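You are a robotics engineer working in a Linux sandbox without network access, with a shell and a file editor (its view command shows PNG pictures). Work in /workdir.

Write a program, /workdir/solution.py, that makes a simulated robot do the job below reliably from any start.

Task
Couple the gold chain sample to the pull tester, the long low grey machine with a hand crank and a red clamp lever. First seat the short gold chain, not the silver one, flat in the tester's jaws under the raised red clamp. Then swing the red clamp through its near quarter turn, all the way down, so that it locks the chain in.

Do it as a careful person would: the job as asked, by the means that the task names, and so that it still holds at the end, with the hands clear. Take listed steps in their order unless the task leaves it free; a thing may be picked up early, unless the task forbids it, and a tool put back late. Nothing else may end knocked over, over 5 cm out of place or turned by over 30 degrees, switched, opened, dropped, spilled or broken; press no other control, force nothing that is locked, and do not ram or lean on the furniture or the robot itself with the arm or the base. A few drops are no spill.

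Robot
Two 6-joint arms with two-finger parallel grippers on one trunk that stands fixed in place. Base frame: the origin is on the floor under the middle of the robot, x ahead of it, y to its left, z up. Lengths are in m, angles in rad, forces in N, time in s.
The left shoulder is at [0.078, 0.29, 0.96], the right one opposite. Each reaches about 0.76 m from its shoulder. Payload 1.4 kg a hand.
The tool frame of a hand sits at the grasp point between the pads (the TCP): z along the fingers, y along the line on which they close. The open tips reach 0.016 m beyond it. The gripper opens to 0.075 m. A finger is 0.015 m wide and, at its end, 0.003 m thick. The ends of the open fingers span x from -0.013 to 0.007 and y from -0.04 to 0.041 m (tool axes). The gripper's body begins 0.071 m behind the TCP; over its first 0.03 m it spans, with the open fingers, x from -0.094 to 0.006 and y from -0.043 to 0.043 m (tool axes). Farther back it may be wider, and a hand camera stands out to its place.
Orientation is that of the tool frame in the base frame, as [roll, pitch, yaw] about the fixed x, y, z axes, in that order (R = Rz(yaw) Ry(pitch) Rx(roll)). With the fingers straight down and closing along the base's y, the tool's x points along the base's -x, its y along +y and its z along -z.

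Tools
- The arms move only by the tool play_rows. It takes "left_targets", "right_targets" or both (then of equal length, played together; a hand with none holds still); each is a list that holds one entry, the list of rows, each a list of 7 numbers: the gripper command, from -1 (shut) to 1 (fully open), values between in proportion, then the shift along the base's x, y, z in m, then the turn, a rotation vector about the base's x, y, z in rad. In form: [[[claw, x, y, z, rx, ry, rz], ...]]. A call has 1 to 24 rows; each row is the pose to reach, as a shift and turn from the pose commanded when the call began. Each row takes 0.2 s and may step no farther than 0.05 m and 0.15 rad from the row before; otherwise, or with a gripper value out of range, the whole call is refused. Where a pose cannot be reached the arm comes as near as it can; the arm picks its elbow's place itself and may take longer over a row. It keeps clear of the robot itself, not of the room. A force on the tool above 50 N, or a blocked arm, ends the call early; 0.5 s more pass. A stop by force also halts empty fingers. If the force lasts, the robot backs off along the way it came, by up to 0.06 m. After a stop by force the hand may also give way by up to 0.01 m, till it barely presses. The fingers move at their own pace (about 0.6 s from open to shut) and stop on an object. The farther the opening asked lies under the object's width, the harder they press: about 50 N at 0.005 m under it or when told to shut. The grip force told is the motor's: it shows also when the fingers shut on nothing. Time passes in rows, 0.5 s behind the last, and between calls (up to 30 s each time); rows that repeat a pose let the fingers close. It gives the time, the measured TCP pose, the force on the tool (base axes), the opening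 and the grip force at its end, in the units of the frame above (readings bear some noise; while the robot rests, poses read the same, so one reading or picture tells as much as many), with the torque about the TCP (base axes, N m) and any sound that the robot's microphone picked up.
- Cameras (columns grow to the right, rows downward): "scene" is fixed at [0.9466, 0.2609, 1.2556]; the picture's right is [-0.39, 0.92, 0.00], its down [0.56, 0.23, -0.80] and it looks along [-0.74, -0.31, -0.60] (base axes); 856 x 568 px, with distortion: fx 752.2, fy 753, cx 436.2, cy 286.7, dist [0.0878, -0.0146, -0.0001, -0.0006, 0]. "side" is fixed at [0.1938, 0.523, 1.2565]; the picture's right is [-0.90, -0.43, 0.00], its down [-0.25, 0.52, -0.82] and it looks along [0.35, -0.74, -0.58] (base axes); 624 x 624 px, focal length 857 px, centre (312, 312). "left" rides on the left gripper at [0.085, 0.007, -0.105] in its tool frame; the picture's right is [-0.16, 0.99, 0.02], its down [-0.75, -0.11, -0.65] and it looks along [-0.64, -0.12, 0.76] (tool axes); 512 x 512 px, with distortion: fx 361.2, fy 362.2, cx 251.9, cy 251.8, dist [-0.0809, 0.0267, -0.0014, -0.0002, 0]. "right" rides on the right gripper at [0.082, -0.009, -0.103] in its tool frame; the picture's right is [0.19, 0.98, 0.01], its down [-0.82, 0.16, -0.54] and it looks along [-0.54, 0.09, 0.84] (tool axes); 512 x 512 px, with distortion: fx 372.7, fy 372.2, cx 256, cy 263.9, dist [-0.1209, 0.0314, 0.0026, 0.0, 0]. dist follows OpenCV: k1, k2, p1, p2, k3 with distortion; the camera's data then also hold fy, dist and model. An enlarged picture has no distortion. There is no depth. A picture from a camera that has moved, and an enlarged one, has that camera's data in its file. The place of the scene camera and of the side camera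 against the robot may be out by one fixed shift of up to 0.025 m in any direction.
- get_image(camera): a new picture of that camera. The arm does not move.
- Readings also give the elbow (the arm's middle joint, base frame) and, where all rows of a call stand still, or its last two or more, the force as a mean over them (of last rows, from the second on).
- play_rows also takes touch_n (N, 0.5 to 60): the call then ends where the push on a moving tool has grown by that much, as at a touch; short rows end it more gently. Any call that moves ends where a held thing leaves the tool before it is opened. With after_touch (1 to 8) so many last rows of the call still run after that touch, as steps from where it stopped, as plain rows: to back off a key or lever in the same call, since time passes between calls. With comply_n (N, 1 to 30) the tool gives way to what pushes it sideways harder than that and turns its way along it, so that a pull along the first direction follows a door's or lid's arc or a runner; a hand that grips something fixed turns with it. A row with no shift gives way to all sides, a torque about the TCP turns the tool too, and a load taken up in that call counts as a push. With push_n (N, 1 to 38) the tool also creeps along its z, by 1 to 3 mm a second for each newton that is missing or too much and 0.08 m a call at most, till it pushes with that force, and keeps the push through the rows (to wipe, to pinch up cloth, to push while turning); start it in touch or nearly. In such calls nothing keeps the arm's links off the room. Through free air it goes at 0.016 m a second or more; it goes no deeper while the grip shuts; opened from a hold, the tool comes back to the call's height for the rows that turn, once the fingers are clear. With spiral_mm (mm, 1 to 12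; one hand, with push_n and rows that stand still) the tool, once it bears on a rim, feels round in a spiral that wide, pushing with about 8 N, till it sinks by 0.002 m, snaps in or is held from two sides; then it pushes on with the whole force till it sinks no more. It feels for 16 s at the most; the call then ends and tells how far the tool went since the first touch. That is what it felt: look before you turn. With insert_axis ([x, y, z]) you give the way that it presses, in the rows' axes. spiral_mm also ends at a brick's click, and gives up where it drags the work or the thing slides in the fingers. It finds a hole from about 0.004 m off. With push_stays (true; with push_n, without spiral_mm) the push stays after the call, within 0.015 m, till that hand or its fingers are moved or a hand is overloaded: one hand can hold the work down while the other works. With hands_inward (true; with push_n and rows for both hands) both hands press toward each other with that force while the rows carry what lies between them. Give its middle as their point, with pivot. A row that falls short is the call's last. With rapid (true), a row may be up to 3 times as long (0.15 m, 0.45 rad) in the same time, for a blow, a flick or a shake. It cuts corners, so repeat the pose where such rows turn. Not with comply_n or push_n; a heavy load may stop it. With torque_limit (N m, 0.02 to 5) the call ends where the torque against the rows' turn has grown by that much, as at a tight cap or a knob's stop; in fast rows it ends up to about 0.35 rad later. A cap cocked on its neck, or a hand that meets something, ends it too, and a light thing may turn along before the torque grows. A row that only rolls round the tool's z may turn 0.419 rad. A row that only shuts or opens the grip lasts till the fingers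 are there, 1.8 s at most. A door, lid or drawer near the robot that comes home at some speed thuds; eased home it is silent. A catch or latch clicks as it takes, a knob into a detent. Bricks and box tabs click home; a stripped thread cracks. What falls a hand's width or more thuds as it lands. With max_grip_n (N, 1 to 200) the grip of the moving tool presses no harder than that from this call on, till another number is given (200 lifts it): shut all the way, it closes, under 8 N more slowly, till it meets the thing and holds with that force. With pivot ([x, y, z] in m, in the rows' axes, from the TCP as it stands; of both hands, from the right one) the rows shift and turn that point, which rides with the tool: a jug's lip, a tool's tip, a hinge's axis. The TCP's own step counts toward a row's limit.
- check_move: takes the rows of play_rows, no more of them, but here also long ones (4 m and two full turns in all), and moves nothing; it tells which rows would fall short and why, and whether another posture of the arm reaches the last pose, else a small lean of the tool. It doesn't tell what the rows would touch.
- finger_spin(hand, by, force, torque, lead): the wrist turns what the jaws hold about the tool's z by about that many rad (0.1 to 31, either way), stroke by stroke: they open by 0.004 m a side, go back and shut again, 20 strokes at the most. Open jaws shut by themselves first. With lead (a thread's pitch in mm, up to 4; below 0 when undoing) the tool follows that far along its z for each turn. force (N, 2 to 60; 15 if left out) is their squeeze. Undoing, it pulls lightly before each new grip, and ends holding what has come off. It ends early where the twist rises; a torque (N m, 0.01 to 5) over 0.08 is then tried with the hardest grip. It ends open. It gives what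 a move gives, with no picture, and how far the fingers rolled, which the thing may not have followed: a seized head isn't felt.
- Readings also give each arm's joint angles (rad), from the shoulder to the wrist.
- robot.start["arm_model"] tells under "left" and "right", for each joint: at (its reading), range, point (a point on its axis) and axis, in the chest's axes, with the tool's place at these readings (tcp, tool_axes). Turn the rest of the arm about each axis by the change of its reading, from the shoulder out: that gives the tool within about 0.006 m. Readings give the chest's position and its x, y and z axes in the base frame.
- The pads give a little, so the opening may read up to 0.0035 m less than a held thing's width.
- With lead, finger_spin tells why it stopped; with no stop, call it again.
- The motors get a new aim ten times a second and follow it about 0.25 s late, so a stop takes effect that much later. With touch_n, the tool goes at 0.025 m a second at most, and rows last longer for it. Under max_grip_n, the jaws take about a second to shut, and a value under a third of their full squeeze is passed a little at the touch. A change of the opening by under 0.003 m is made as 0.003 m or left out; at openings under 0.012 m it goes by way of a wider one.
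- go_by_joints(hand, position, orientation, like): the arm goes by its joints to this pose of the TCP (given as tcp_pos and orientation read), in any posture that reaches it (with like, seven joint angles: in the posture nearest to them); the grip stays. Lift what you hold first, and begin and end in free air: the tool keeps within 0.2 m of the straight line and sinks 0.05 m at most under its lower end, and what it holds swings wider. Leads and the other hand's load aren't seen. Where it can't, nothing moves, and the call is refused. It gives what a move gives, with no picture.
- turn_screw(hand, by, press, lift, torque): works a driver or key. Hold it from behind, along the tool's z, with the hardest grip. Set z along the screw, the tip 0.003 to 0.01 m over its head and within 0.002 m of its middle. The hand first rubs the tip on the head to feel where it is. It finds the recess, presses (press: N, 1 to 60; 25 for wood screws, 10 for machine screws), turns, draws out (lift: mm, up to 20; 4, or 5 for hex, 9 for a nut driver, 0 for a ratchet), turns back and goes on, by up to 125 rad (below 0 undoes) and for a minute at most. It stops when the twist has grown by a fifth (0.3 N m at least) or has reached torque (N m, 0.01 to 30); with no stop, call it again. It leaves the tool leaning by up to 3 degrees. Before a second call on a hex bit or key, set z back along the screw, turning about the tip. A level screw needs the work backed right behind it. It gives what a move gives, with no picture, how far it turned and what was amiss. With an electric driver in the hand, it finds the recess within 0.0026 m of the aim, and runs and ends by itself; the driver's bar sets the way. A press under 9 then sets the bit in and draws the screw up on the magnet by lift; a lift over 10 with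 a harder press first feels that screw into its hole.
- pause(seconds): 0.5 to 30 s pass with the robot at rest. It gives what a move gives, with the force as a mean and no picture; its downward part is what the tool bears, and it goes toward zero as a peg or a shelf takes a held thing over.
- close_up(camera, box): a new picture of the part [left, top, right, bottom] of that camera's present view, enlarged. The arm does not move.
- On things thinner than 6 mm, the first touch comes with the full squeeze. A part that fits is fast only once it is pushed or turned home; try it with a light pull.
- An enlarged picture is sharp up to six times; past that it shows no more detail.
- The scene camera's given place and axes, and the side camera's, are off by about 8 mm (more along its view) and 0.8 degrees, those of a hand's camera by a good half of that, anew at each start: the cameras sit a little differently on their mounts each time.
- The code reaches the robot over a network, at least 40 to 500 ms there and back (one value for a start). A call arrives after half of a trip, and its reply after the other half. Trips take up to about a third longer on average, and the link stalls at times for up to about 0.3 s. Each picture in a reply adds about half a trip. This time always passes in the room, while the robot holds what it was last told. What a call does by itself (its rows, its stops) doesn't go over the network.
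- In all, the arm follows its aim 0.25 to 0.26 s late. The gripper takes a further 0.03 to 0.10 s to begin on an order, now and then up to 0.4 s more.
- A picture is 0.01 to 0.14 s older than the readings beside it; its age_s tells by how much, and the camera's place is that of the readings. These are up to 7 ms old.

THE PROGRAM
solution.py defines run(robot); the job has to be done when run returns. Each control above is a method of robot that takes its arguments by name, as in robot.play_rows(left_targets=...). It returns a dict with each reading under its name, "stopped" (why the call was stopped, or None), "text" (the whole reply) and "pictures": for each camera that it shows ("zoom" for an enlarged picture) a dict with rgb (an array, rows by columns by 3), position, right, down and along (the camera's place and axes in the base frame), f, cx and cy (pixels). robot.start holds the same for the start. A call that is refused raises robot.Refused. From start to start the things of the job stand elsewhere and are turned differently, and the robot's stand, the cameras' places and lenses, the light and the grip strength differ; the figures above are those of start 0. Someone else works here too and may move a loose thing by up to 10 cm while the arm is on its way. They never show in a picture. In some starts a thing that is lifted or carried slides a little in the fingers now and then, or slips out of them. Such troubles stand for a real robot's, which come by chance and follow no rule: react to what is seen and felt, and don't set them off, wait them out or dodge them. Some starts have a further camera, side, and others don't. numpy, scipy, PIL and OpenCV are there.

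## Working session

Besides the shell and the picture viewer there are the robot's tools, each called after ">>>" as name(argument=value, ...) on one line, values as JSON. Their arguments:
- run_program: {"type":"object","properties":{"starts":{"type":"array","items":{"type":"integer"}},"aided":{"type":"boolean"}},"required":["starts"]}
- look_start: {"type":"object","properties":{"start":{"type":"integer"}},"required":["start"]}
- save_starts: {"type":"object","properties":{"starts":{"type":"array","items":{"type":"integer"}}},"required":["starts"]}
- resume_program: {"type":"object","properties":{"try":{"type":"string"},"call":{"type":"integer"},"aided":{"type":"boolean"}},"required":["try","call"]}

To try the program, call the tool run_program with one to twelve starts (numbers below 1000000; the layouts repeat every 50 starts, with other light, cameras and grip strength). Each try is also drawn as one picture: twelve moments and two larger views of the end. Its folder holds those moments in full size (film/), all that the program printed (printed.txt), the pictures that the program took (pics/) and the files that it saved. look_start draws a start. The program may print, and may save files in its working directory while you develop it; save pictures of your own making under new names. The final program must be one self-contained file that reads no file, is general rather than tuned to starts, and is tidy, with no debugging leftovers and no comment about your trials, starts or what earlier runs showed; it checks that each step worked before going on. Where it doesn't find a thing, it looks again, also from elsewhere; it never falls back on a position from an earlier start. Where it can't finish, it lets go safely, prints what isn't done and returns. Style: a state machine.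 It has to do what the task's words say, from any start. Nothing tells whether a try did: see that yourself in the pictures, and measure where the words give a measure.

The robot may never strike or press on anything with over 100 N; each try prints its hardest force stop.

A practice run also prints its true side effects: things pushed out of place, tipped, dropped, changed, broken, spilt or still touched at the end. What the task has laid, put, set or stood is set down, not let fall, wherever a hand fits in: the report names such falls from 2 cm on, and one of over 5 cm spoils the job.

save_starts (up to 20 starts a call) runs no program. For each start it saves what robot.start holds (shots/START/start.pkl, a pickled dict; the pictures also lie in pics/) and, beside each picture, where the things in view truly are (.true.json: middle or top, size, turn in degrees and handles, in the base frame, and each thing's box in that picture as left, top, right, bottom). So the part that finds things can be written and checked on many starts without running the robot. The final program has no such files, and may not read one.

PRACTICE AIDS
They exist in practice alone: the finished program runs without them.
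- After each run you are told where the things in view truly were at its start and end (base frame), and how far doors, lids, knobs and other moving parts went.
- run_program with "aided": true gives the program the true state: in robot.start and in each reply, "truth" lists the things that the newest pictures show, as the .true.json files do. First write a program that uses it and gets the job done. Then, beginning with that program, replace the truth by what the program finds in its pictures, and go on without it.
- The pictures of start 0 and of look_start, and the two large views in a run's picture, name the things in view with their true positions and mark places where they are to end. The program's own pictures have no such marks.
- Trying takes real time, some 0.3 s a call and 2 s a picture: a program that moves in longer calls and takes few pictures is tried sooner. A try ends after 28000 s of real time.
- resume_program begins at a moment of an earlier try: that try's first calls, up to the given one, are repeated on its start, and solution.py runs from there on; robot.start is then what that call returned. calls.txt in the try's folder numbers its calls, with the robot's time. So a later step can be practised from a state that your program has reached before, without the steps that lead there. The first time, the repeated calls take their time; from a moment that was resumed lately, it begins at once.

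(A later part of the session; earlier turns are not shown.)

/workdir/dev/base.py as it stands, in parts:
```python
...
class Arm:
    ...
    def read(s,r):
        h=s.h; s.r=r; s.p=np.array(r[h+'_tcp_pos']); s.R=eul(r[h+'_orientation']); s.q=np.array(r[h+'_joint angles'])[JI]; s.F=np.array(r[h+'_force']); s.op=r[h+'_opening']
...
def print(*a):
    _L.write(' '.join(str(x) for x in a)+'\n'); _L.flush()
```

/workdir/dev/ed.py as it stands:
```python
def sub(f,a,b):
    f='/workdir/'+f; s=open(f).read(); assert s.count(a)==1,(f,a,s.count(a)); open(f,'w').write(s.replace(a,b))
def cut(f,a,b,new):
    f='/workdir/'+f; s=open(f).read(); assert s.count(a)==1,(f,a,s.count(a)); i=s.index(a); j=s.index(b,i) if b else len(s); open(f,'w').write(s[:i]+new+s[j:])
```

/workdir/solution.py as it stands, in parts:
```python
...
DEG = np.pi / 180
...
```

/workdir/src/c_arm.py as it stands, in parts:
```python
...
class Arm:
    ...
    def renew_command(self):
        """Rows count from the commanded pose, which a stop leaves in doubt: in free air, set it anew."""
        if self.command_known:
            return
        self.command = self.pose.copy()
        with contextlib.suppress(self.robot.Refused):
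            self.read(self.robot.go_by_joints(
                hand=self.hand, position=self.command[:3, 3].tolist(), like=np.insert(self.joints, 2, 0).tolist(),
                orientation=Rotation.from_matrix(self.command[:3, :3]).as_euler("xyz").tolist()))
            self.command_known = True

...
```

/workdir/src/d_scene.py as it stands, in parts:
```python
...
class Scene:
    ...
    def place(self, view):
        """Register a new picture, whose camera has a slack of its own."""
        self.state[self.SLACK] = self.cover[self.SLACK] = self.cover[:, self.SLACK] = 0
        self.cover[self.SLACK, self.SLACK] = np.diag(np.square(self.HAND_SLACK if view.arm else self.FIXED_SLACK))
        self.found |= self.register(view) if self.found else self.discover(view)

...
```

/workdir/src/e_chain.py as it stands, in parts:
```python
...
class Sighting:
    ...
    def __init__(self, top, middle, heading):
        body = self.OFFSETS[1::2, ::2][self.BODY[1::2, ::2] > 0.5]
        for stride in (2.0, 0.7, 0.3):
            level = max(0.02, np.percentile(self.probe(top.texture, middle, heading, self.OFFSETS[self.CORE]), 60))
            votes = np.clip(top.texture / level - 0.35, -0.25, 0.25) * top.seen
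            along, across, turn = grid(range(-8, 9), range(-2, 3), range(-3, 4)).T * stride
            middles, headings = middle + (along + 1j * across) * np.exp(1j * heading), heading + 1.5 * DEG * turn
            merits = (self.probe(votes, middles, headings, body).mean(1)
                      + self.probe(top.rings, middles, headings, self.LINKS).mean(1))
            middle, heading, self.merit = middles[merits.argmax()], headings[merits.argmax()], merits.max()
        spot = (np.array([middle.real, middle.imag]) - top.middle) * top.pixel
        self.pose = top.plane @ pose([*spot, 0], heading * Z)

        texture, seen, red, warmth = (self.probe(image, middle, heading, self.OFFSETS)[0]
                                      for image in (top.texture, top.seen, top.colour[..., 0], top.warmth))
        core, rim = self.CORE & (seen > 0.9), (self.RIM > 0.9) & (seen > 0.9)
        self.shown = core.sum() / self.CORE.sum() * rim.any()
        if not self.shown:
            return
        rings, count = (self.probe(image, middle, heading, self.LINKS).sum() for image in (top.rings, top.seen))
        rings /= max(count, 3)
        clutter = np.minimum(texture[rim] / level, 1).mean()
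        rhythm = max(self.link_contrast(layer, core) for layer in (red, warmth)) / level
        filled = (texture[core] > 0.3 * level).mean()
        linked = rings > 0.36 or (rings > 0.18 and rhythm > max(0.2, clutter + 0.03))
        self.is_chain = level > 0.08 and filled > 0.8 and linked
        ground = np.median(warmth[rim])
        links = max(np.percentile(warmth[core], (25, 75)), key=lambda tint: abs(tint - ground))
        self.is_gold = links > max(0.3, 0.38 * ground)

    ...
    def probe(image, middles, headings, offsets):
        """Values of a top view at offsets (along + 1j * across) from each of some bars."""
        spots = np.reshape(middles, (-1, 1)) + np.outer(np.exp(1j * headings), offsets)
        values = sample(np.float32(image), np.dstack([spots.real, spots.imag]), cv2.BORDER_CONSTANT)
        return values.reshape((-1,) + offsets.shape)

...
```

```bash
cd /workdir && cat src/h_job.py
```

```text
# ---------------------------------------------------------------------------- the job

# Where the bench is searched: arm, point in the tester's frame, distance of the camera.
SEARCH = [("left", -0.10, 0.12, 0.40), ("right", -0.10, -0.10, 0.40), ("left", -0.11, 0.38, 0.38),
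          ("left", -0.13, 0.18, 0.26), ("left", 0.02, 0.30, 0.36), ("left", -0.17, 0.55, 0.42),
          ("right", -0.13, -0.30, 0.36), ("right", -0.13, 0.00, 0.26), ("right", 0.00, 0.00, 0.24)]
OPEN_BENCH = -0.14  # x of the free strip of the bench before the tester
BINS_BEGIN = 0.12   # x behind which other chains are stored
SEAT_TOLERANCE = np.array([7 * MM, 5 * MM, 8 * MM, 7 * DEG])  # across, along, up, heading
MOST_VISITS = 12


class Job:
    """The state machine. Each state does one step, checks it and returns the next state."""

    def __init__(self, robot):
        self.robot = robot
        self.scene = Scene()
        self.arms = {hand: Pilot(robot, hand, self.scene) for hand in ("left", "right")}
        self.arm = self.arms["left"]  # the arm at work; the other one is parked
        self.chain = None             # pose of the gold chain when last seen
        self.plan = self.tilts = None
        self.missed = False           # whether the last grip failed
        self.seated = self.latched = self.clamped = False
        self.visits = Counter()

    def run(self):
        for name, picture in sorted(self.robot.start["pictures"].items()):
            self.scene.place(self.arms[name].adopt(picture) if name in self.arms else View(picture))
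        state = self.find_tester
        while state and self.visits[state] < MOST_VISITS:
            self.visits[state] += 1
            try:
                state = state()
            except (Setback, self.robot.Refused) as trouble:
                print(f"Setback in {state.__name__}: {trouble}.")
                state = self.recover
        self.finish()

    # ---- states

    def find_tester(self):
        for arm in self.arms.values():
            arm.park()
            if arm.view is None:
                arm.look()
        for hand, tilt, heading in itertools.product(self.arms, (30 * DEG, 45 * DEG), (-0.6, 0)):
            if not self.scene.found:
                arm = self.use(self.arms[hand])
                arm.swing(pose((0.36, 0.14 * arm.side, arm.REST_HEIGHT), heading * arm.side * Z) @ tilted(tilt))
                arm.look()
        if not self.scene.found:
            raise Setback("the pull tester is not to be seen")
        return self.check_clamp

    def check_clamp(self):
        """Look at the jaws. The clamp has to be raised till the chain is seated, and then down."""
        for distance, arm in itertools.product((0.28, 0.36), self.nearest_arms(np.zeros(3))):
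            view = self.view_of(np.zeros(3), distance, [arm])
            if view and self.scene.read_clamp(view):
                break
        else:
            raise Setback("the clamp is not to be seen")
        if self.seated and self.spot_chain(view, (0, 0), 0.15):
            ends_hidden = self.scene.clamp < CLAMP_RAISED - 20 * DEG
            self.seated = self.in_seat(self.chain, slack=np.array([2, 10 if ends_hidden else 2, 2, 2]))
        if self.seated:
            self.clamped = self.scene.clamp < (7 if self.latched else 2) * DEG
            return None if self.clamped else self.reach_handle
        if self.scene.clamp < CLAMP_RAISED / 2:
            raise Setback("the clamp is down with no chain seen under it")
        return self.find_chain

    def find_chain(self):
        places = [([self.arms[hand]], x, y, distance) for hand, x, y, distance in SEARCH]
        if self.chain is not None:
            places.insert(0, (None, *self.chain[:2, 3], 0.3))
        for arms, x, y, distance in places:
            view = self.view_of(np.array([x, y, self.scene.tester.bench]), distance, arms)
            if view and self.spot_chain(view, (x, y), 0.45):
                view = self.view_of(self.chain[:3, 3], 0.24)
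                if view and self.spot_chain(view, self.chain[:2, 3], 0.16):
                    return self.judge_chain
        raise Setback("the gold chain is not to be seen")

    def judge_chain(self):
        """Go on to the clamp if the chain lies in its seat; else plan the chain's next move."""
        moves = self.visits[self.lay_chain] + self.visits[self.shove_chain]
        self.seated = self.in_seat(self.chain, slack=np.interp(moves, (3, 8), (1, 1.5)))
        if self.seated:
            return self.check_clamp
        self.plan = self.next_move()
        if not np.isfinite(self.plan.cost):
            raise Setback("the gold chain lies where the fingers cannot get at it")
        return self.reach_chain

    def reach_chain(self):
        """Come down over the chain, looking on the way whether it still lies there."""
        arm, hold = self.calibrated(self.plan.arm), self.plan.hold
        arm.set_fingers(0 if self.plan.shoved else PICK_OPENING)
        arm.travel(self.plan.source @ pose(Z * HOVER) @ hold)
        for height in [20 * MM] if self.plan.shoved else [20 * MM, 0]:
            expected = self.chain
            if not self.spot_chain(arm.look(), expected[:2, 3], 0.15, expected):
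                return self.find_chain
            if not lies_at(self.chain, expected):
                return self.judge_chain
            self.chain = facing(self.chain, expected)
            self.plan = self.plan._replace(source=self.chain @ inverse(expected) @ self.plan.source)
            if height:
                arm.glide(self.plan.source @ pose(Z * height) @ hold)
        return self.shove_chain if self.plan.shoved else self.pick_chain

    def shove_chain(self):
        """Slide the chain with the shut fingertips: into its seat, or out to where it can be gripped."""
        arm, source = self.arm, self.plan.source
        if arm.touch_down(source @ self.plan.hold) > 8 * MM:
            raise Setback("the fingertips do not get down to the gold chain")
        arm.slide(self.plan.target @ self.plan.hold)
        arm.glide(pose(Z * 20 * MM) @ arm.tool)
        arm.glide(pose(source[:3, 2] * 45 * MM) @ arm.tool)
        arm.set_fingers(PICK_OPENING)
        return self.check_chain

    def pick_chain(self):
        """Touch down round the chain, again with the fingers nearly shut, and then grip and lift it."""
        arm, grip, self.missed = self.arm, self.plan.source @ self.plan.hold, True
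        if not self.on_bed():
            arm.touch_down(grip)
        arm.set_fingers(self.scene.tester.chain[1] + 5 * MM, max_grip_n=CHAIN_GRIP)
        height = arm.touch_down(grip)
        arm.set_fingers(0)
        if 0.4 < arm.opening / self.scene.tester.chain[2] < 1.3:
            return self.topple_chain
        arm.load = inverse(pose(Z * np.clip(height, 0, 4 * MM) * arm.view.locked) @ self.plan.hold)
        self.check_grip()
        arm.glide(self.plan.source @ pose(Z * 40 * MM) @ self.plan.hold)
        self.gauge_load()
        self.missed = False
        return self.carry_chain

    def topple_chain(self):
        """A chain that is gripped by its faces stands on its edge: lean it over, so that it falls flat."""
        arm = self.arm
        leans = self.plan.source @ pose(Z * 5 * MM) @ turned(X, np.array([-40, 40]) * DEG) @ self.plan.hold
        lean = max(leans, key=lambda tool: arm.reaches(tool) + arm.clearance(tool, RELEASE_OPENING))
        arm.glide(lean)
        arm.set_fingers(RELEASE_OPENING)
        arm.glide(lean @ pose(-Z * HOVER))
        return self.find_chain

    def carry_chain(self):
        arm = self.arm
        before_seat = pose(-0.11 * X) @ self.plan.target @ inverse(arm.load)
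        if self.in_seat(self.plan.target) and arm.route(before_seat) is not None:
            arm.travel(before_seat)
            self.check_grip()
        arm.travel(self.plan.target @ pose(Z * HOVER) @ inverse(arm.load))
        self.gauge_load()
        return self.lay_chain

    def lay_chain(self):
        """Set the chain down on its lower edge, so that it tips flat onto its place, and let go."""
        arm, target = self.arm, self.plan.target
        target = pose(target[:3, 2] * (X + Y) * 14 * MM) @ target
        arm.glide(target @ pose(Z * 15 * MM) @ inverse(arm.load))
        if arm.touch_down(target @ inverse(arm.load)) > 8 * MM:
            raise Setback("the gold chain does not get down to its place")
        arm.slide(target @ inverse(arm.load))
        self.check_grip()
        arm.load = None
        arm.set_fingers(RELEASE_OPENING)
        arm.glide(pose(target[:3, 2] * (HOVER + 10 * MM)) @ arm.tool)
        return self.check_chain

    def check_chain(self):
        if self.spot_chain(self.arm.look(), self.chain[:2, 3], 0.1):
            return self.judge_chain
        return self.find_chain

    def reach_handle(self):
        arm, self.tilts = plan_clamping(list(self.arms.values()))
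        self.calibrated(arm).set_fingers(0)
        arm.travel(self.on_handle(HANDLE_GAP))
        self.scene.read_clamp(arm.look())
        arm.glide(self.on_handle(HANDLE_GAP / 3))
        arm.settle(self.on_handle(HANDLE_GAP / 3))
        return self.swing_clamp

    def swing_clamp(self):
        """Press the handle along its arc, no harder than needed, till the clamp is home."""
        arm, scene, tester, clicks = self.arm, self.scene, self.scene.tester, self.arm.clicks
        push = LIGHT_PUSH
        for _ in range(60):
            angle, tool = scene.clamp, self.on_handle()
            onward = unit(tester.handle(angle - 10 * DEG) - tester.handle(angle))
            arm.glide(tool, push * unit(tool[:3, 0] + 0.6 * onward))
            scene.clamp = np.clip(tester.clamp_angle(carry(arm.tool, HANDLE_IN_TOOL)), 0, CLAMP_RAISED)
            self.latched = arm.clicks > clicks
            if self.latched and scene.clamp < 10 * DEG or push >= HARD_PUSH:
                break
            if length(difference(self.on_handle(), arm.tool)[:3]) > 25 * MM:
                raise Setback("the fingers have slid off the clamp's handle")
            push = np.clip(push + 1.5 - 0.25 * (angle - scene.clamp) / DEG, LIGHT_PUSH, HARD_PUSH)
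        arm.glide(self.on_handle(HANDLE_GAP))
        return self.check_clamp

    def recover(self):
        """Let go and begin anew, with another margin round the hands so that the plans differ."""
        self.let_go(self.arm)
        for arm in self.arms.values():
            arm.caution = 0.04 * (self.visits[self.recover] % 3)
        return self.check_clamp if self.scene.found else self.find_tester

    def finish(self):
        for action in [lambda: self.let_go(self.arm)] + [arm.park for arm in self.arms.values()]:
            try:
                action()
            except (Setback, self.robot.Refused) as trouble:
                print(f"While clearing the hands: {trouble}.")
        if self.clamped:
            print("Done: the gold chain lies in the jaws and the red clamp is down on it.")
        elif self.seated:
            print("Not done: the gold chain lies in the jaws, but the clamp is not seen to be down.")
        else:
            print("Not done: the gold chain is neither seated in the jaws nor clamped.")

    # ---- steps that the states share

    def use(self, arm):
        if arm is not self.arm:
            self.arm.park()
            self.arm = arm
        return arm

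    def calibrated(self, arm):
        """Take up an arm for fine work, once it has had two looks at the tester."""
        for point, distance in ((-0.05 * X, 0.34), (-0.03 * X, 0.26)):
            if arm.fixes < 2:
                self.view_of(point, distance, [arm])
        return self.use(arm)

    def nearest_arms(self, point):
        """Both arms, first the one that is handier for a point."""
        return sorted(self.arms.values(), key=lambda arm: abs(arm.bearing(point)) - 0.3 * (arm is self.arm))

    def view_of(self, point, distance, arms=None):
        """A picture of a point by a hand's camera, or None if no hand gets to see it."""
        for arm in arms or self.nearest_arms(point):
            for tool in arm.viewpoints(point, distance)[:5]:
                if arm.route(tool) is not None:
                    self.use(arm).travel(tool)
                    arm.set_fingers(FULL_OPENING)
                    return arm.look()
        return None

    def spot_chain(self, view, near, reach, known=None):
        """Note the gold chain's pose if a view shows it on the tester or on the bench near a place."""
        tester, found = self.scene.tester, []
        areas = [(tester.bench, near, reach)]
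        if view.locked:
            areas += [(0, (0, 0), (0.06, 0.07)), (tester.ledge, (-0.047, 0), (0.025, 0.25))]
        for level, middle, extent in areas:
            top = TopView(view, tester, pose([*middle, level + tester.chain[2] / 2]), extent)
            found += [bar for bar in top.gold_chains(known)
                      if abs(tester.level(bar.pose[:3, 3]) - level) < 3 * MM and bar.pose[0, 3] < BINS_BEGIN]
        if found:
            self.chain = max(found, key=lambda bar: bar.merit).pose
        return bool(found)

    def next_move(self):
        """Seat the chain in one go if that is handy; else bring it to a better place first."""
        arms, tester, chain = list(self.arms.values()), self.scene.tester, self.chain
        plan = plan_seating(arms, chain)
        awkward = self.missed and abs(plan.source[2, 1]) > 3 * DEG
        if self.on_bed():
            goal, awkward = seat_of(tester), awkward or self.in_seat(chain, slack=3.5)
        else:
            goal = pose(X * np.clip(OPEN_BENCH - chain[0, 3], -30 * MM, 30 * MM)) @ chain
            if plan.cost > 1.8 and not hemmed_in(tester, chain[None], HOLDS[:, 1]).all():
                relay = self.relay(arms)
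                plan = relay if relay and relay.cost + 0.5 < plan.cost else plan
        if awkward or not np.isfinite(plan.cost):
            shove, self.missed = plan_shove(arms, chain, goal), False
            plan = shove if np.isfinite(shove.cost) else plan
        return plan

    def relay(self, arms):
        """A plan to put the chain on the bare bench before the tester, where both hands reach."""
        tester = self.scene.tester
        between = carry(inverse(self.scene.frame()), self.scene.state[:3] * (X + Z))[1]
        plane = pose([OPEN_BENCH, between - 0.03, tester.bench + tester.chain[2] / 2])
        view = self.view_of(plane[:3, 3], 0.36)
        spots = TopView(view, tester, plane, (0.09, 0.24)).bare_spots(50 * MM) if view else []
        return plan_relay(arms, self.chain, spots) if len(spots) else None

    def on_bed(self):
        return self.scene.tester.level(self.chain[:3, 3]) > self.scene.tester.ledge

    def in_seat(self, chain, slack=1.0):
        off = np.r_[chain[:3, 3] - seat_of(self.scene.tester)[:3, 3], chain[0, 0]]
        return bool((np.abs(off) < slack * SEAT_TOLERANCE).all())

    def check_grip(self):
        self.chain = self.arm.tool @ self.arm.load
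        if not 0.65 < self.arm.opening / self.scene.tester.chain[1] < 1.3:
            raise Setback("the gold chain is not held by its edges")

    def gauge_load(self):
        """See how far the held chain lies along the fingers from where it should."""
        arm = self.arm
        top = TopView(arm.look(), self.scene.tester, arm.tool @ arm.load, (0.09, 0.02))
        bars = [Sighting(top, complex(*top.middle) + slid, 0) for slid in (-24, 0, 24)]
        slides = np.array([(inverse(top.plane) @ bar.pose)[0, 3] for bar in bars])
        merits = [bar.merit for bar in bars] - 1.5 * np.abs(slides)
        if merits.max() > 0.23:
            arm.load = arm.load @ pose(X * slides[merits.argmax()])
        self.check_grip()

    def on_handle(self, gap=0.0):
        return on_handle(self.scene.tester, self.scene.clamp, self.tilts, gap)

    def let_go(self, arm):
        """Set down a chain that is still held; then ease off, open the fingers and draw back."""
        if arm.load is not None and arm.opening > 3 * MM:
            back = self.plan.source @ inverse(arm.load)
            if length(difference(back, arm.tool)[:3]) > 20 * MM:
                arm.travel(self.plan.source @ pose(Z * 30 * MM) @ inverse(arm.load))
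                arm.touch_down(back)
        if arm.load is not None:
            self.chain, arm.load = arm.tool @ arm.load, None
        if arm.asked_opening < RELEASE_OPENING:
            arm.swing(arm.pose, 8 * MM)
            arm.set_fingers(np.clip(1.6 * arm.opening, RELEASE_OPENING, FULL_OPENING))
        if self.scene.found and arm.clearance(arm.tool, arm.opening) < 25 * MM:
            arm.glide(arm.tool @ pose(-Z * HOVER))


def run(robot):
    Job(robot).run()
```

```bash
cd /workdir && grep -n "\.force" src/*.py dev/trace.py dev/rec.py; cat dev/trace.py | head -60; python3 - <<'E'
import ast,re,glob
src="".join(open(f).read() for f in sorted(glob.glob('src/*.py')))
t=ast.parse(src)
defs=set()
for n in ast.walk(t):
    if isinstance(n,(ast.FunctionDef,ast.ClassDef)): defs.add(n.name)
    if isinstance(n,ast.Name) and isinstance(n.ctx,ast.Store): defs.add(n.id)
    if isinstance(n,ast.Attribute) and isinstance(n.ctx,ast.Store): defs.add(n.attr)
    if isinstance(n,ast.arg): defs.add(n.arg)
uses=set()
for n in ast.walk(t):
    if isinstance(n,ast.Name) and isinstance(n.ctx,ast.Load): uses.add(n.id)
    if isinstance(n,ast.Attribute) and isinstance(n.ctx,ast.Load): uses.add(n.attr)
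print("unused",defs-uses)
print([ (i+1,len(l)) for i,l in enumerate(src.splitlines()) if len(l)>112])
E
python3 -m pyflakes --version
```

```text
src/c_arm.py:72:        self.force = np.array(reply[self.hand + "_force"])
dev/trace.py:52:    wrap(Pilot,'touch_down',lambda A,a,r:'%s F%s strain %.1f %s'%(difference(A.tool,a[0])*U6,A.force,(A.pose[2,3]-A.command[2,3])*1e3,true_now()))
dev/trace.py:60:    wrap(Pilot,'slide',lambda A,a,r:'%s F%s strain %s %s'%(difference(A.tool,a[0])*U6,A.force,(A.pose[:3,3]-A.command[:3,3])*1e3,true_now()))
_V=[]; _S=[]; MAXFAIL=3; RESUME=None
class Quit(BaseException): pass
def run(robot):
    robot=Rec(robot); now=robot.start
    if RESUME: robot.start=dict(pickle.load(open(f'/workdir/runs/{RESUME[0]}/log.pkl','rb'))[0][2],pictures={}); robot.log[0]=('start',{},robot.start)
    job=Job(robot); aided='truth' in now
    if RESUME:
        S=[s for s in pickle.load(open(f'/workdir/runs/{RESUME[0]}/states.pkl','rb')) if s['call']==RESUME[1]][-1]
        job.scene.__dict__.update(S['scene']); job.arm=job.arms[S['arm']]; job.chain,job.tilts,job.seated=S['chain'],S['tilts'],S['seated']
        if S['plan']: job.plan=Plan(*S['plan']); job.plan=job.plan._replace(arm=job.arms[job.plan.arm])
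        for h,a in job.arms.items(): a.__dict__.update(S['arms'][h]); a.finger_views=[0]*9; a.read(now)
        Job.find_tester=lambda j: getattr(j,RESUME[2] if len(RESUME)>2 else S['next'])
    if aided:
        try: t=true_tester(truth(robot.start)); TF=pose(t[:3],[0,0,t[3]])
        except KeyError: aided=False
    def P(c): return 'None' if c is None else '(%.1f %.1f %.1f %.0f)'%(*c[:3,3]*1e3,np.arctan2(c[1,0],c[0,0])/DEG%180)
    def true_now():
        if not aided: return ''
        c=truth(robot.last).get('chain test length')
        return 'TRUE '+P(inverse(TF)@pose(c['centre'],[0,0,c['yaw']*DEG]))+' h%.0f'%((c['foot_top_z'][1]-c['foot_top_z'][0])*1e3) if c else ''
    def silver():
        c=truth(robot.last).get('silver') if aided else None
        return carry(inverse(TF),c['centre']) if c else None
    def wrap(cls,n,show):
        f=getattr(cls,n)
        def g(self,*a,**k):
            try: r=f(self,*a,**k)
            except Exception as e:
                if cls is Job and show is state and not isinstance(e,Quit): dbg('XX',n,repr(e),state(self,a,None))
                raise
            m=show(self,a,r)
            if m is not None: dbg(('' if show is state else '   ')+n,m)
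            return r
        g.__name__=n; setattr(cls,n,g)
    def state(j,a,r):
        _S.append(pickle.loads(pickle.dumps(dict(call=len(robot.log)-1,next=getattr(r,'__name__',None),scene=j.scene.__dict__,arm=j.arm.hand,chain=j.chain,tilts=j.tilts,seated=j.seated,plan=j.plan and tuple(j.plan._replace(arm=j.plan.arm.hand)),
            arms={h:{k:getattr(a,k) for k in 'command asked_opening camera_error mount load fixes'.split()} for h,a in j.arms.items()}))))
        A=j.arm; return 't%.0f c%d %s tip%s op%.1f chain%s %s'%(robot.last['time'],len(robot.log),A.hand[0],carry(A.tool,FINGERTIP)*1e3,A.opening*1e3,P(j.chain if A.load is None else A.tool@A.load),true_now())
    for n in STATES: wrap(Job,n,state)
    def spot(j,a,r):
        d=dict(a[0].__dict__); d['arm']=None; _V.append(dict(view=d,args=a[1:],state=j.scene.state.copy(),clamp=j.scene.clamp,result=j.chain if r else None,true=true_now(),silver=silver()))
        return 'v%d lock%d %s'%(len(_V)-1,a[0].locked,P(j.chain if r else None))
    wrap(Job,'spot_chain',spot)
    def gauge(j,a,r):
        d=dict(j.arm.view.__dict__); d['arm']=None; _V.append(dict(view=d,plane=j.arm.tool@j.arm.load,state=j.scene.state.copy(),clamp=j.scene.clamp,true=true_now()))
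        return 'v%d lock%d slid %.1f %s %s'%(len(_V)-1,j.arm.view.locked,(j.plan.hold@j.arm.load)[0,3]*1e3,P(j.arm.tool@j.arm.load),true_now())
    wrap(Job,'gauge_load',gauge)
    def plan(j,a,r):
        p=j.plan
        if r and r.__name__=='reach_chain': return 'DRAG '*p.shoved+'plan %s %.2f pitch %d off %d roll %d -> %d at %s'%(p.arm.hand[0],p.cost,round(np.arcsin(p.hold[0,2])/DEG),round(carry(p.hold,FINGERTIP)[0]*1e3),round(np.arcsin(p.source[2,1])/DEG),round(np.arcsin(p.target[2,1])/DEG),P(p.target))
    wrap(Job,'judge_chain',plan)
    wrap(Pilot,'touch_down',lambda A,a,r:'%s F%s strain %.1f %s'%(difference(A.tool,a[0])*U6,A.force,(A.pose[2,3]-A.command[2,3])*1e3,true_now()))
    wrap(Scene,'read_clamp',lambda s,a,r:'%s lock%d %.1f'%(r,a[0].locked,s.clamp/DEG))
    sw=[]
    def ds(j,push):
        c=aided and truth(robot.last).get('pull tester clamp'); ta=c['now'] if c else -99
        h=carry(inverse(j.arm.tool),j.scene.tester.handle(ta*DEG))*1e3
        sw.append('%.0fN:%.0f/%.0f(%.0f,%.0f)%s'%(push,j.scene.tester.clamp_angle(carry(j.arm.tool,HANDLE_IN_TOOL))/DEG,ta,h[0],h[2],'*'*j.arm.clicks) if c else '%.0fN:%.0f%s'%(push,j.scene.clamp/DEG,'*'*j.arm.clicks))
    wrap(Pilot,'glide',lambda A,a,r:ds(job,length(a[1])) if len(a)>1 else None)
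    wrap(Pilot,'slide',lambda A,a,r:'%s F%s strain %s %s'%(difference(A.tool,a[0])*U6,A.force,(A.pose[:3,3]-A.command[:3,3])*1e3,true_now()))
unused {'force', '_'}
[(443, 114), (605, 114), (773, 115), (776, 113)]
python3.13: No module named pyflakes
```

```bash
cd /workdir && cp -r src dev/src_032 && python3 - <<'E'
import sys; sys.path.insert(0,'dev')
from ed import *
sub('src/c_arm.py','''        self.force = np.array(reply[self.hand + "_force"])\n''','')
sub('src/c_arm.py','''                hand=self.hand, position=self.command[:3, 3].tolist(), like=np.insert(self.joints, 2, 0).tolist(),
                orientation=Rotation.from_matrix(self.command[:3, :3]).as_euler("xyz").tolist()))''',
'''                hand=self.hand, position=self.command[:3, 3].tolist(),
                orientation=Rotation.from_matrix(self.command[:3, :3]).as_euler("xyz").tolist(),
                like=np.insert(self.joints, 2, 0).tolist()))''')
sub('src/d_scene.py','''        self.cover[self.SLACK, self.SLACK] = np.diag(np.square(self.HAND_SLACK if view.arm else self.FIXED_SLACK))
''','''        spread = self.HAND_SLACK if view.arm else self.FIXED_SLACK
        self.cover[self.SLACK, self.SLACK] = np.diag(np.square(spread))
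''')
sub('src/e_chain.py','''            level = max(0.02, np.percentile(self.probe(top.texture, middle, heading, self.OFFSETS[self.CORE]), 60))
''','''            along_core = self.probe(top.texture, middle, heading, self.OFFSETS[self.CORE])
            level = max(0.02, np.percentile(along_core, 60))
''')
sub('src/e_chain.py','''            middles, headings = middle + (along + 1j * across) * np.exp(1j * heading), heading + 1.5 * DEG * turn
''','''            middles = middle + (along + 1j * across) * np.exp(1j * heading)
            headings = heading + 1.5 * DEG * turn
''')
s=open('dev/trace.py').read().replace('A.force','np.array(robot.last[A.hand+"_force"])')
open('dev/trace.py','w').write(s)
E
cat src/*.py > solution.py && python3 -m py_compile solution.py && grep -n -i "truth\|pickle\|open(\|dbg" solution.py; wc -l solution.py; md5sum solution.py
```

```text
1443 solution.py
49f9b4c140d06daf7aaae941e410d865  solution.py
```

>>> run_program(starts=[40,41,42,43,44,45,46,47,48,49], aided=false)

```text
start 40: the program ran to its end; ended at 117 s after 78 calls; force stops 0; side effects: none; picture: runs/033_start40/film.png
truly, at the start (base frame, m): chain test length middle [0.358, -0.014, 0.743], turned -65.0 degrees; pull tester jaws top [0.559, -0.054, 0.79], turned -94.0 degrees; pull tester clamp middle [0.591, -0.056, 0.866], turned to 80.0 degrees (shut 0.0, open 80.0); pull tester crank middle [0.547, -0.277, 0.801], turned to 0.0 degrees (shut 0.0, open 360.0); pull tester power switch middle [0.579, 0.034, 0.844], turned to -0.0 degrees (shut 0.0, open 24.0); chain test length middle [0.457, 0.363, 0.743], turned -94.0 degrees
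truly, at the end (base frame, m): chain test length middle [0.558, -0.055, 0.793], turned -93.0 degrees; pull tester jaws top [0.559, -0.054, 0.79], turned -94.0 degrees; pull tester clamp middle [0.539, -0.052, 0.81], turned to 0.2 degrees (shut 0.0, open 80.0); chain test length middle [0.457, 0.363, 0.743], turned -94.0 degrees; green pass tub middle [0.443, -0.515, 0.768], turned -106.0 degrees; pull tester crank middle [0.547, -0.277, 0.801], turned to 0.0 degrees (shut 0.0, open 360.0)
truly, parts that move: pull tester clamp turns from 0 (shut) to 80 (open) degrees: 80 at the start, 0.2 to 80 on the way, 0.2 at the end; pull tester crank turns from 0 (shut) to 360 (open) degrees: 0 at the start, 0 to 0 on the way, 0 at the end; pull tester power switch turns from 0 (shut) to 24 (open) degrees: -0 at the start, -0 to -0 on the way, -0 at the end
Done: the gold chain lies in the jaws and the red clamp is down on it.

start 41: the program ran to its end; ended at 110 s after 81 calls; force stops 0; side effects: none; picture: runs/033_start41/film.png
truly, at the start (base frame, m): chain test length middle [0.451, 0.188, 0.735], turned 2.0 degrees; pull tester jaws top [0.564, -0.004, 0.781], turned -86.0 degrees; pull tester clamp middle [0.594, -0.002, 0.851], turned to 80.0 degrees (shut 0.0, open 80.0); chain test length middle [0.379, 0.352, 0.735], turned -86.0 degrees; nickel tester test button middle [0.473, 0.671, 0.826], slid to -0.0 (shut 0.0, open 0.004); pull tester crank middle [0.582, -0.208, 0.793], turned to 0.0 degrees (shut 0.0, open 360.0); pull tester power switch middle [0.57, 0.078, 0.833], turned to -0.0 degrees (shut 0.0, open 24.0); green pass tub middle [0.537, -0.406, 0.758], turned -60.0 degrees
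truly, at the end (base frame, m): chain test length middle [0.569, -0.004, 0.784], turned -87.0 degrees; pull tester jaws top [0.564, -0.004, 0.781], turned -86.0 degrees; pull tester clamp middle [0.546, -0.005, 0.801], turned to 0.2 degrees (shut 0.0, open 80.0); chain test length middle [0.379, 0.352, 0.735], turned -86.0 degrees; green pass tub middle [0.537, -0.406, 0.758], turned -60.0 degrees
truly, parts that move: pull tester clamp turns from 0 (shut) to 80 (open) degrees: 80 at the start, 0.1 to 80 on the way, 0.2 at the end; nickel tester test button slides from 0 (shut) to 4 (open) mm: -0 at the start, -0 to -0 on the way, -0 at the end; pull tester crank turns from 0 (shut) to 360 (open) degrees: 0 at the start, 0 to 0 on the way, 0 at the end; pull tester power switch turns from 0 (shut) to 24 (open) degrees: -0 at the start, -0 to -0 on the way, -0 at the end
Done: the gold chain lies in the jaws and the red clamp is down on it.

start 42: the program ran to its end; ended at 98 s after 68 calls; force stops 0; side effects: none; picture: runs/033_start42/film.png
truly, at the start (base frame, m): chain test length middle [0.414, -0.134, 0.643], turned 18.0 degrees; pull tester jaws top [0.564, 0.007, 0.682], turned -83.0 degrees; pull tester clamp middle [0.591, 0.01, 0.748], turned to 80.0 degrees (shut 0.0, open 80.0); chain test length middle [0.432, 0.176, 0.643], turned -83.0 degrees; pull tester power switch middle [0.566, 0.086, 0.726], turned to -0.0 degrees (shut 0.0, open 24.0); magnifying glass middle [0.589, 0.348, 0.649], turned -101.0 degrees; pull tester crank middle [0.59, -0.188, 0.69], turned to 0.0 degrees (shut 0.0, open 360.0)
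truly, at the end (base frame, m): chain test length middle [0.566, 0.007, 0.685], turned 96.0 degrees; pull tester jaws top [0.564, 0.007, 0.682], turned -83.0 degrees; pull tester clamp middle [0.546, 0.004, 0.699], turned to 0.1 degrees (shut 0.0, open 80.0)
truly, parts that move: pull tester clamp turns from 0 (shut) to 80 (open) degrees: 80 at the start, 0 to 80 on the way, 0.1 at the end; pull tester power switch turns from 0 (shut) to 24 (open) degrees: -0 at the start, -0 to -0 on the way, -0 at the end; pull tester crank turns from 0 (shut) to 360 (open) degrees: 0 at the start, 0 to 0 on the way, 0 at the end
Done: the gold chain lies in the jaws and the red clamp is down on it.

start 43: the program ran to its end; ended at 132 s after 78 calls; force stops 0; side effects: none; picture: runs/033_start43/film.png
truly, at the start (base frame, m): chain test length middle [0.434, 0.252, 0.795], turned -84.0 degrees; pull tester jaws top [0.52, -0.079, 0.843], turned -97.0 degrees; pull tester clamp middle [0.551, -0.083, 0.919], turned to 80.0 degrees (shut 0.0, open 80.0); pull tester crank middle [0.496, -0.3, 0.855], turned to 0.0 degrees (shut 0.0, open 360.0); chain test length middle [0.455, 0.434, 0.795], turned -97.0 degrees; green pass tub middle [0.361, -0.47, 0.819], turned -107.0 degrees; pull tester power switch middle [0.543, 0.007, 0.897], turned to -0.0 degrees (shut 0.0, open 24.0); magnifying glass middle [0.688, 0.396, 0.801], turned -39.0 degrees; bead hank middle [0.752, -0.296, 0.839], turned -5.0 degrees; bead hank middle [0.716, -0.457, 0.839], turned 1.0 degrees; open parts bin middle [0.725, -0.456, 0.835], turned -87.0 degrees; open parts bin middle [0.761, -0.297, 0.835], turned -98.0 degrees; bead hank middle [0.732, -0.129, 0.839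], turned -31.0 degrees; bead hank middle [0.738, -0.455, 0.81], turned 4.0 degrees; bead hank middle [0.773, -0.299, 0.81], turned -5.0 degrees; open parts bin middle [0.739, -0.133, 0.835], turned -120.0 degrees
truly, at the end (base frame, m): chain test length middle [0.521, -0.08, 0.846], turned 82.0 degrees; pull tester jaws top [0.52, -0.079, 0.843], turned -97.0 degrees; pull tester clamp middle [0.5, -0.077, 0.864], turned to 0.2 degrees (shut 0.0, open 80.0); green pass tub middle [0.361, -0.47, 0.819], turned -107.0 degrees; pull tester crank middle [0.496, -0.3, 0.855], turned to 0.0 degrees (shut 0.0, open 360.0); chain test length middle [0.455, 0.434, 0.795], turned -97.0 degrees; nickel tester power switch middle [0.559, 0.637, 0.889], turned to -0.0 degrees (shut 0.0, open 24.0)
truly, parts that move: pull tester clamp turns from 0 (shut) to 80 (open) degrees: 80 at the start, 0.2 to 80 on the way, 0.2 at the end; pull tester crank turns from 0 (shut) to 360 (open) degrees: 0 at the start, 0 to 0 on the way, 0 at the end; pull tester power switch turns from 0 (shut) to 24 (open) degrees: -0 at the start, -0 to -0 on the way, -0 at the end; nickel tester power switch turns from 0 (shut) to 24 (open) degrees: -0 at the start, -0 to -0 on the way, -0 at the end
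Done: the gold chain lies in the jaws and the red clamp is down on it.

start 44: the program ran to its end; ended at 134 s after 69 calls; force stops 0; side effects: none; picture: runs/033_start44/film.png
truly, at the start (base frame, m): chain test length middle [0.369, 0.34, 0.725], turned 153.0 degrees; pull tester jaws top [0.575, -0.016, 0.77], turned -85.0 degrees; pull tester clamp middle [0.607, -0.013, 0.846], turned to 80.0 degrees (shut 0.0, open 80.0); chain test length middle [0.39, 0.517, 0.725], turned -85.0 degrees; pull tester power switch middle [0.581, 0.076, 0.821], turned to -0.0 degrees (shut 0.0, open 24.0); nickel tester power switch middle [0.477, 0.754, 0.822], turned to -0.0 degrees (shut 0.0, open 24.0); pull tester crank middle [0.597, -0.242, 0.779], turned to 0.0 degrees (shut 0.0, open 360.0); nickel tester test button middle [0.487, 0.807, 0.826], slid to -0.0 (shut 0.0, open 0.004)
truly, at the end (base frame, m): chain test length middle [0.577, -0.015, 0.773], turned 94.0 degrees; pull tester jaws top [0.575, -0.016, 0.77], turned -85.0 degrees; pull tester clamp middle [0.555, -0.017, 0.789], turned to 0.2 degrees (shut 0.0, open 80.0); chain test length middle [0.39, 0.517, 0.725], turned -85.0 degrees
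truly, parts that move: pull tester clamp turns from 0 (shut) to 80 (open) degrees: 80 at the start, 0.1 to 80 on the way, 0.2 at the end; pull tester power switch turns from 0 (shut) to 24 (open) degrees: -0 at the start, -0 to -0 on the way, -0 at the end; nickel tester power switch turns from 0 (shut) to 24 (open) degrees: -0 at the start, -0 to -0 on the way, -0 at the end; pull tester crank turns from 0 (shut) to 360 (open) degrees: 0 at the start, 0 to 0 on the way, 0 at the end; nickel tester test button slides from 0 (shut) to 4 (open) mm: -0 at the start, -0 to -0 on the way, -0 at the end
Done: the gold chain lies in the jaws and the red clamp is down on it.

start 45: the program ran to its end; ended at 112 s after 68 calls; force stops 0; side effects: none; picture: runs/033_start45/film.png
truly, at the start (base frame, m): chain test length middle [0.396, 0.017, 0.838], turned -2.0 degrees; pull tester jaws top [0.588, -0.034, 0.89], turned -92.0 degrees; pull tester clamp middle [0.62, -0.035, 0.968], turned to 80.0 degrees (shut 0.0, open 80.0); chain test length middle [0.463, 0.211, 0.838], turned -92.0 degrees; pull tester crank middle [0.581, -0.26, 0.903], turned to 0.0 degrees (shut 0.0, open 360.0); green pass tub middle [0.474, -0.485, 0.863], turned -93.0 degrees; magnifying glass middle [0.659, 0.444, 0.845], turned -80.0 degrees; pull tester power switch middle [0.605, 0.055, 0.948], turned to -0.0 degrees (shut 0.0, open 24.0); bead hank middle [0.813, -0.395, 0.886], turned -14.0 degrees; nickel tester power switch middle [0.576, 0.689, 0.934], turned to -0.0 degrees (shut 0.0, open 24.0); open parts bin middle [0.822, -0.397, 0.879], turned -102.0 degrees; bead hank middle [0.834, -0.399, 0.855], turned -11.0 degrees
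truly, at the end (base frame, m): chain test length middle [0.587, -0.036, 0.893], turned 88.0 degrees; pull tester jaws top [0.588, -0.034, 0.89], turned -92.0 degrees; pull tester clamp middle [0.567, -0.033, 0.912], turned to 0.2 degrees (shut 0.0, open 80.0); green pass tub middle [0.474, -0.485, 0.863], turned -93.0 degrees; pull tester crank middle [0.581, -0.26, 0.903], turned to 0.0 degrees (shut 0.0, open 360.0); chain test length middle [0.463, 0.211, 0.838], turned -92.0 degrees; nickel tester power switch middle [0.576, 0.689, 0.934], turned to -0.0 degrees (shut 0.0, open 24.0)
truly, parts that move: pull tester clamp turns from 0 (shut) to 80 (open) degrees: 80 at the start, 0.2 to 80 on the way, 0.2 at the end; pull tester crank turns from 0 (shut) to 360 (open) degrees: 0 at the start, 0 to 0 on the way, 0 at the end; pull tester power switch turns from 0 (shut) to 24 (open) degrees: -0 at the start, -0 to -0 on the way, -0 at the end; nickel tester power switch turns from 0 (shut) to 24 (open) degrees: -0 at the start, -0 to -0 on the way, -0 at the end
Done: the gold chain lies in the jaws and the red clamp is down on it.

start 46: the program ran to its end; ended at 110 s after 66 calls; force stops 0; side effects: none; picture: runs/033_start46/film.png
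truly, at the start (base frame, m): chain test length middle [0.434, 0.191, 0.779], turned -170.0 degrees; pull tester jaws top [0.592, -0.001, 0.826], turned -87.0 degrees; pull tester clamp middle [0.623, 0.0, 0.9], turned to 80.0 degrees (shut 0.0, open 80.0); green pass tub middle [0.505, -0.437, 0.803], turned -138.0 degrees; pull tester crank middle [0.605, -0.221, 0.837], turned to 0.0 degrees (shut 0.0, open 360.0); chain test length middle [0.435, 0.55, 0.779], turned -87.0 degrees; pull tester power switch middle [0.6, 0.087, 0.878], turned to -0.0 degrees (shut 0.0, open 24.0); magnifying glass middle [0.689, 0.468, 0.785], turned -1.0 degrees; nickel tester power switch middle [0.516, 0.708, 0.873], turned to -0.0 degrees (shut 0.0, open 24.0); velvet cloth middle [0.814, 0.213, 0.777], its own corners [[0.708, 0.33, 0.78], [0.726, 0.087, 0.777], [0.912, 0.098, 0.778], [0.894, 0.342, 0.777]], 100% lying open
truly, at the end (base frame, m): chain test length middle [0.593, 0.0, 0.829], turned 93.0 degrees; pull tester jaws top [0.592, -0.001, 0.826], turned -87.0 degrees; pull tester clamp middle [0.571, -0.002, 0.846], turned to 0.3 degrees (shut 0.0, open 80.0); green pass tub middle [0.505, -0.437, 0.803], turned -138.0 degrees; chain test length middle [0.435, 0.55, 0.779], turned -87.0 degrees
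truly, parts that move: pull tester clamp turns from 0 (shut) to 80 (open) degrees: 80 at the start, 0.2 to 80 on the way, 0.3 at the end; pull tester crank turns from 0 (shut) to 360 (open) degrees: 0 at the start, 0 to 0 on the way, 0 at the end; pull tester power switch turns from 0 (shut) to 24 (open) degrees: -0 at the start, -0 to -0 on the way, -0 at the end; nickel tester power switch turns from 0 (shut) to 24 (open) degrees: -0 at the start, -0 to -0 on the way, -0 at the end
Done: the gold chain lies in the jaws and the red clamp is down on it.

start 47: the program ran to its end; ended at 112 s after 69 calls; force stops 0; side effects: none; picture: runs/033_start47/film.png
truly, at the start (base frame, m): chain test length middle [0.357, -0.078, 0.795], turned 156.0 degrees; pull tester jaws top [0.577, -0.037, 0.844], turned -85.0 degrees; pull tester clamp middle [0.609, -0.034, 0.921], turned to 80.0 degrees (shut 0.0, open 80.0); chain test length middle [0.325, 0.373, 0.795], turned -85.0 degrees; pull tester crank middle [0.6, -0.262, 0.856], turned to 0.0 degrees (shut 0.0, open 360.0); green pass tub middle [0.496, -0.485, 0.819], turned -46.0 degrees; pull tester power switch middle [0.582, 0.055, 0.9], turned to -0.0 degrees (shut 0.0, open 24.0); magnifying glass middle [0.669, 0.383, 0.801], turned 3.0 degrees; nickel tester power switch middle [0.471, 0.699, 0.891], turned to -0.0 degrees (shut 0.0, open 24.0); velvet cloth middle [0.806, 0.197, 0.792], its own corners [[0.692, 0.313, 0.795], [0.721, 0.064, 0.792], [0.913, 0.083, 0.793], [0.884, 0.333, 0.792]], 100% lying open
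truly, at the end (base frame, m): chain test length middle [0.572, -0.038, 0.847], turned -86.0 degrees; pull tester jaws top [0.577, -0.037, 0.844], turned -85.0 degrees; pull tester clamp middle [0.556, -0.038, 0.865], turned to 0.2 degrees (shut 0.0, open 80.0); chain test length middle [0.325, 0.373, 0.795], turned -85.0 degrees; green pass tub middle [0.496, -0.485, 0.819], turned -46.0 degrees; nickel tester power switch middle [0.471, 0.699, 0.891], turned to -0.0 degrees (shut 0.0, open 24.0); pull tester crank middle [0.6, -0.262, 0.856], turned to 0.0 degrees (shut 0.0, open 360.0)
truly, parts that move: pull tester clamp turns from 0 (shut) to 80 (open) degrees: 80 at the start, 0.2 to 80 on the way, 0.2 at the end; pull tester crank turns from 0 (shut) to 360 (open) degrees: 0 at the start, 0 to 0 on the way, 0 at the end; pull tester power switch turns from 0 (shut) to 24 (open) degrees: -0 at the start, -0 to -0 on the way, -0 at the end; nickel tester power switch turns from 0 (shut) to 24 (open) degrees: -0 at the start, -0 to -0 on the way, -0 at the end
Done: the gold chain lies in the jaws and the red clamp is down on it.

start 48: the program ran to its end; ended at 127 s after 69 calls; force stops 0; side effects: none; picture: runs/033_start48/film.png
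truly, at the start (base frame, m): chain test length middle [0.441, -0.231, 0.737], turned 128.0 degrees; pull tester jaws top [0.617, -0.051, 0.783], turned -94.0 degrees; pull tester clamp middle [0.646, -0.053, 0.852], turned to 80.0 degrees (shut 0.0, open 80.0); pull tester crank middle [0.606, -0.251, 0.795], turned to 0.0 degrees (shut 0.0, open 360.0); chain test length middle [0.504, 0.143, 0.737], turned -94.0 degrees; green pass tub middle [0.544, -0.459, 0.76], turned -90.0 degrees; pull tester power switch middle [0.634, 0.028, 0.835], turned to -0.0 degrees (shut 0.0, open 24.0)
truly, at the end (base frame, m): chain test length middle [0.623, -0.049, 0.786], turned -93.0 degrees; pull tester jaws top [0.617, -0.051, 0.783], turned -94.0 degrees; pull tester clamp middle [0.599, -0.05, 0.803], turned to 0.2 degrees (shut 0.0, open 80.0)
truly, parts that move: pull tester clamp turns from 0 (shut) to 80 (open) degrees: 80 at the start, 0.2 to 80 on the way, 0.2 at the end; pull tester crank turns from 0 (shut) to 360 (open) degrees: 0 at the start, 0 to 0 on the way, 0 at the end; pull tester power switch turns from 0 (shut) to 24 (open) degrees: -0 at the start, -0 to -0 on the way, -0 at the end
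Done: the gold chain lies in the jaws and the red clamp is down on it.

start 49: the program ran to its end; ended at 108 s after 62 calls; force stops 0; side effects: none; picture: runs/033_start49/film.png
truly, at the start (base frame, m): chain test length middle [0.39, -0.074, 0.64], turned -7.0 degrees; pull tester jaws top [0.561, -0.041, 0.679], turned -91.0 degrees; pull tester clamp middle [0.589, -0.042, 0.745], turned to 80.0 degrees (shut 0.0, open 80.0); pull tester power switch middle [0.574, 0.038, 0.723], turned to -0.0 degrees (shut 0.0, open 24.0); chain test length middle [0.438, 0.202, 0.64], turned -91.0 degrees; pull tester crank middle [0.56, -0.239, 0.687], turned to 0.0 degrees (shut 0.0, open 360.0); green pass tub middle [0.443, -0.413, 0.659], turned -56.0 degrees
truly, at the end (base frame, m): chain test length middle [0.561, -0.042, 0.682], turned 89.0 degrees; pull tester jaws top [0.561, -0.041, 0.679], turned -91.0 degrees; pull tester clamp middle [0.543, -0.041, 0.696], turned to 0.1 degrees (shut 0.0, open 80.0)
truly, parts that move: pull tester clamp turns from 0 (shut) to 80 (open) degrees: 80 at the start, 0 to 80 on the way, 0.1 at the end; pull tester power switch turns from 0 (shut) to 24 (open) degrees: -0 at the start, -0 to -0 on the way, -0 at the end; pull tester crank turns from 0 (shut) to 360 (open) degrees: 0 at the start, 0 to 0 on the way, 0 at the end
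Done: the gold chain lies in the jaws and the red clamp is down on it.
```

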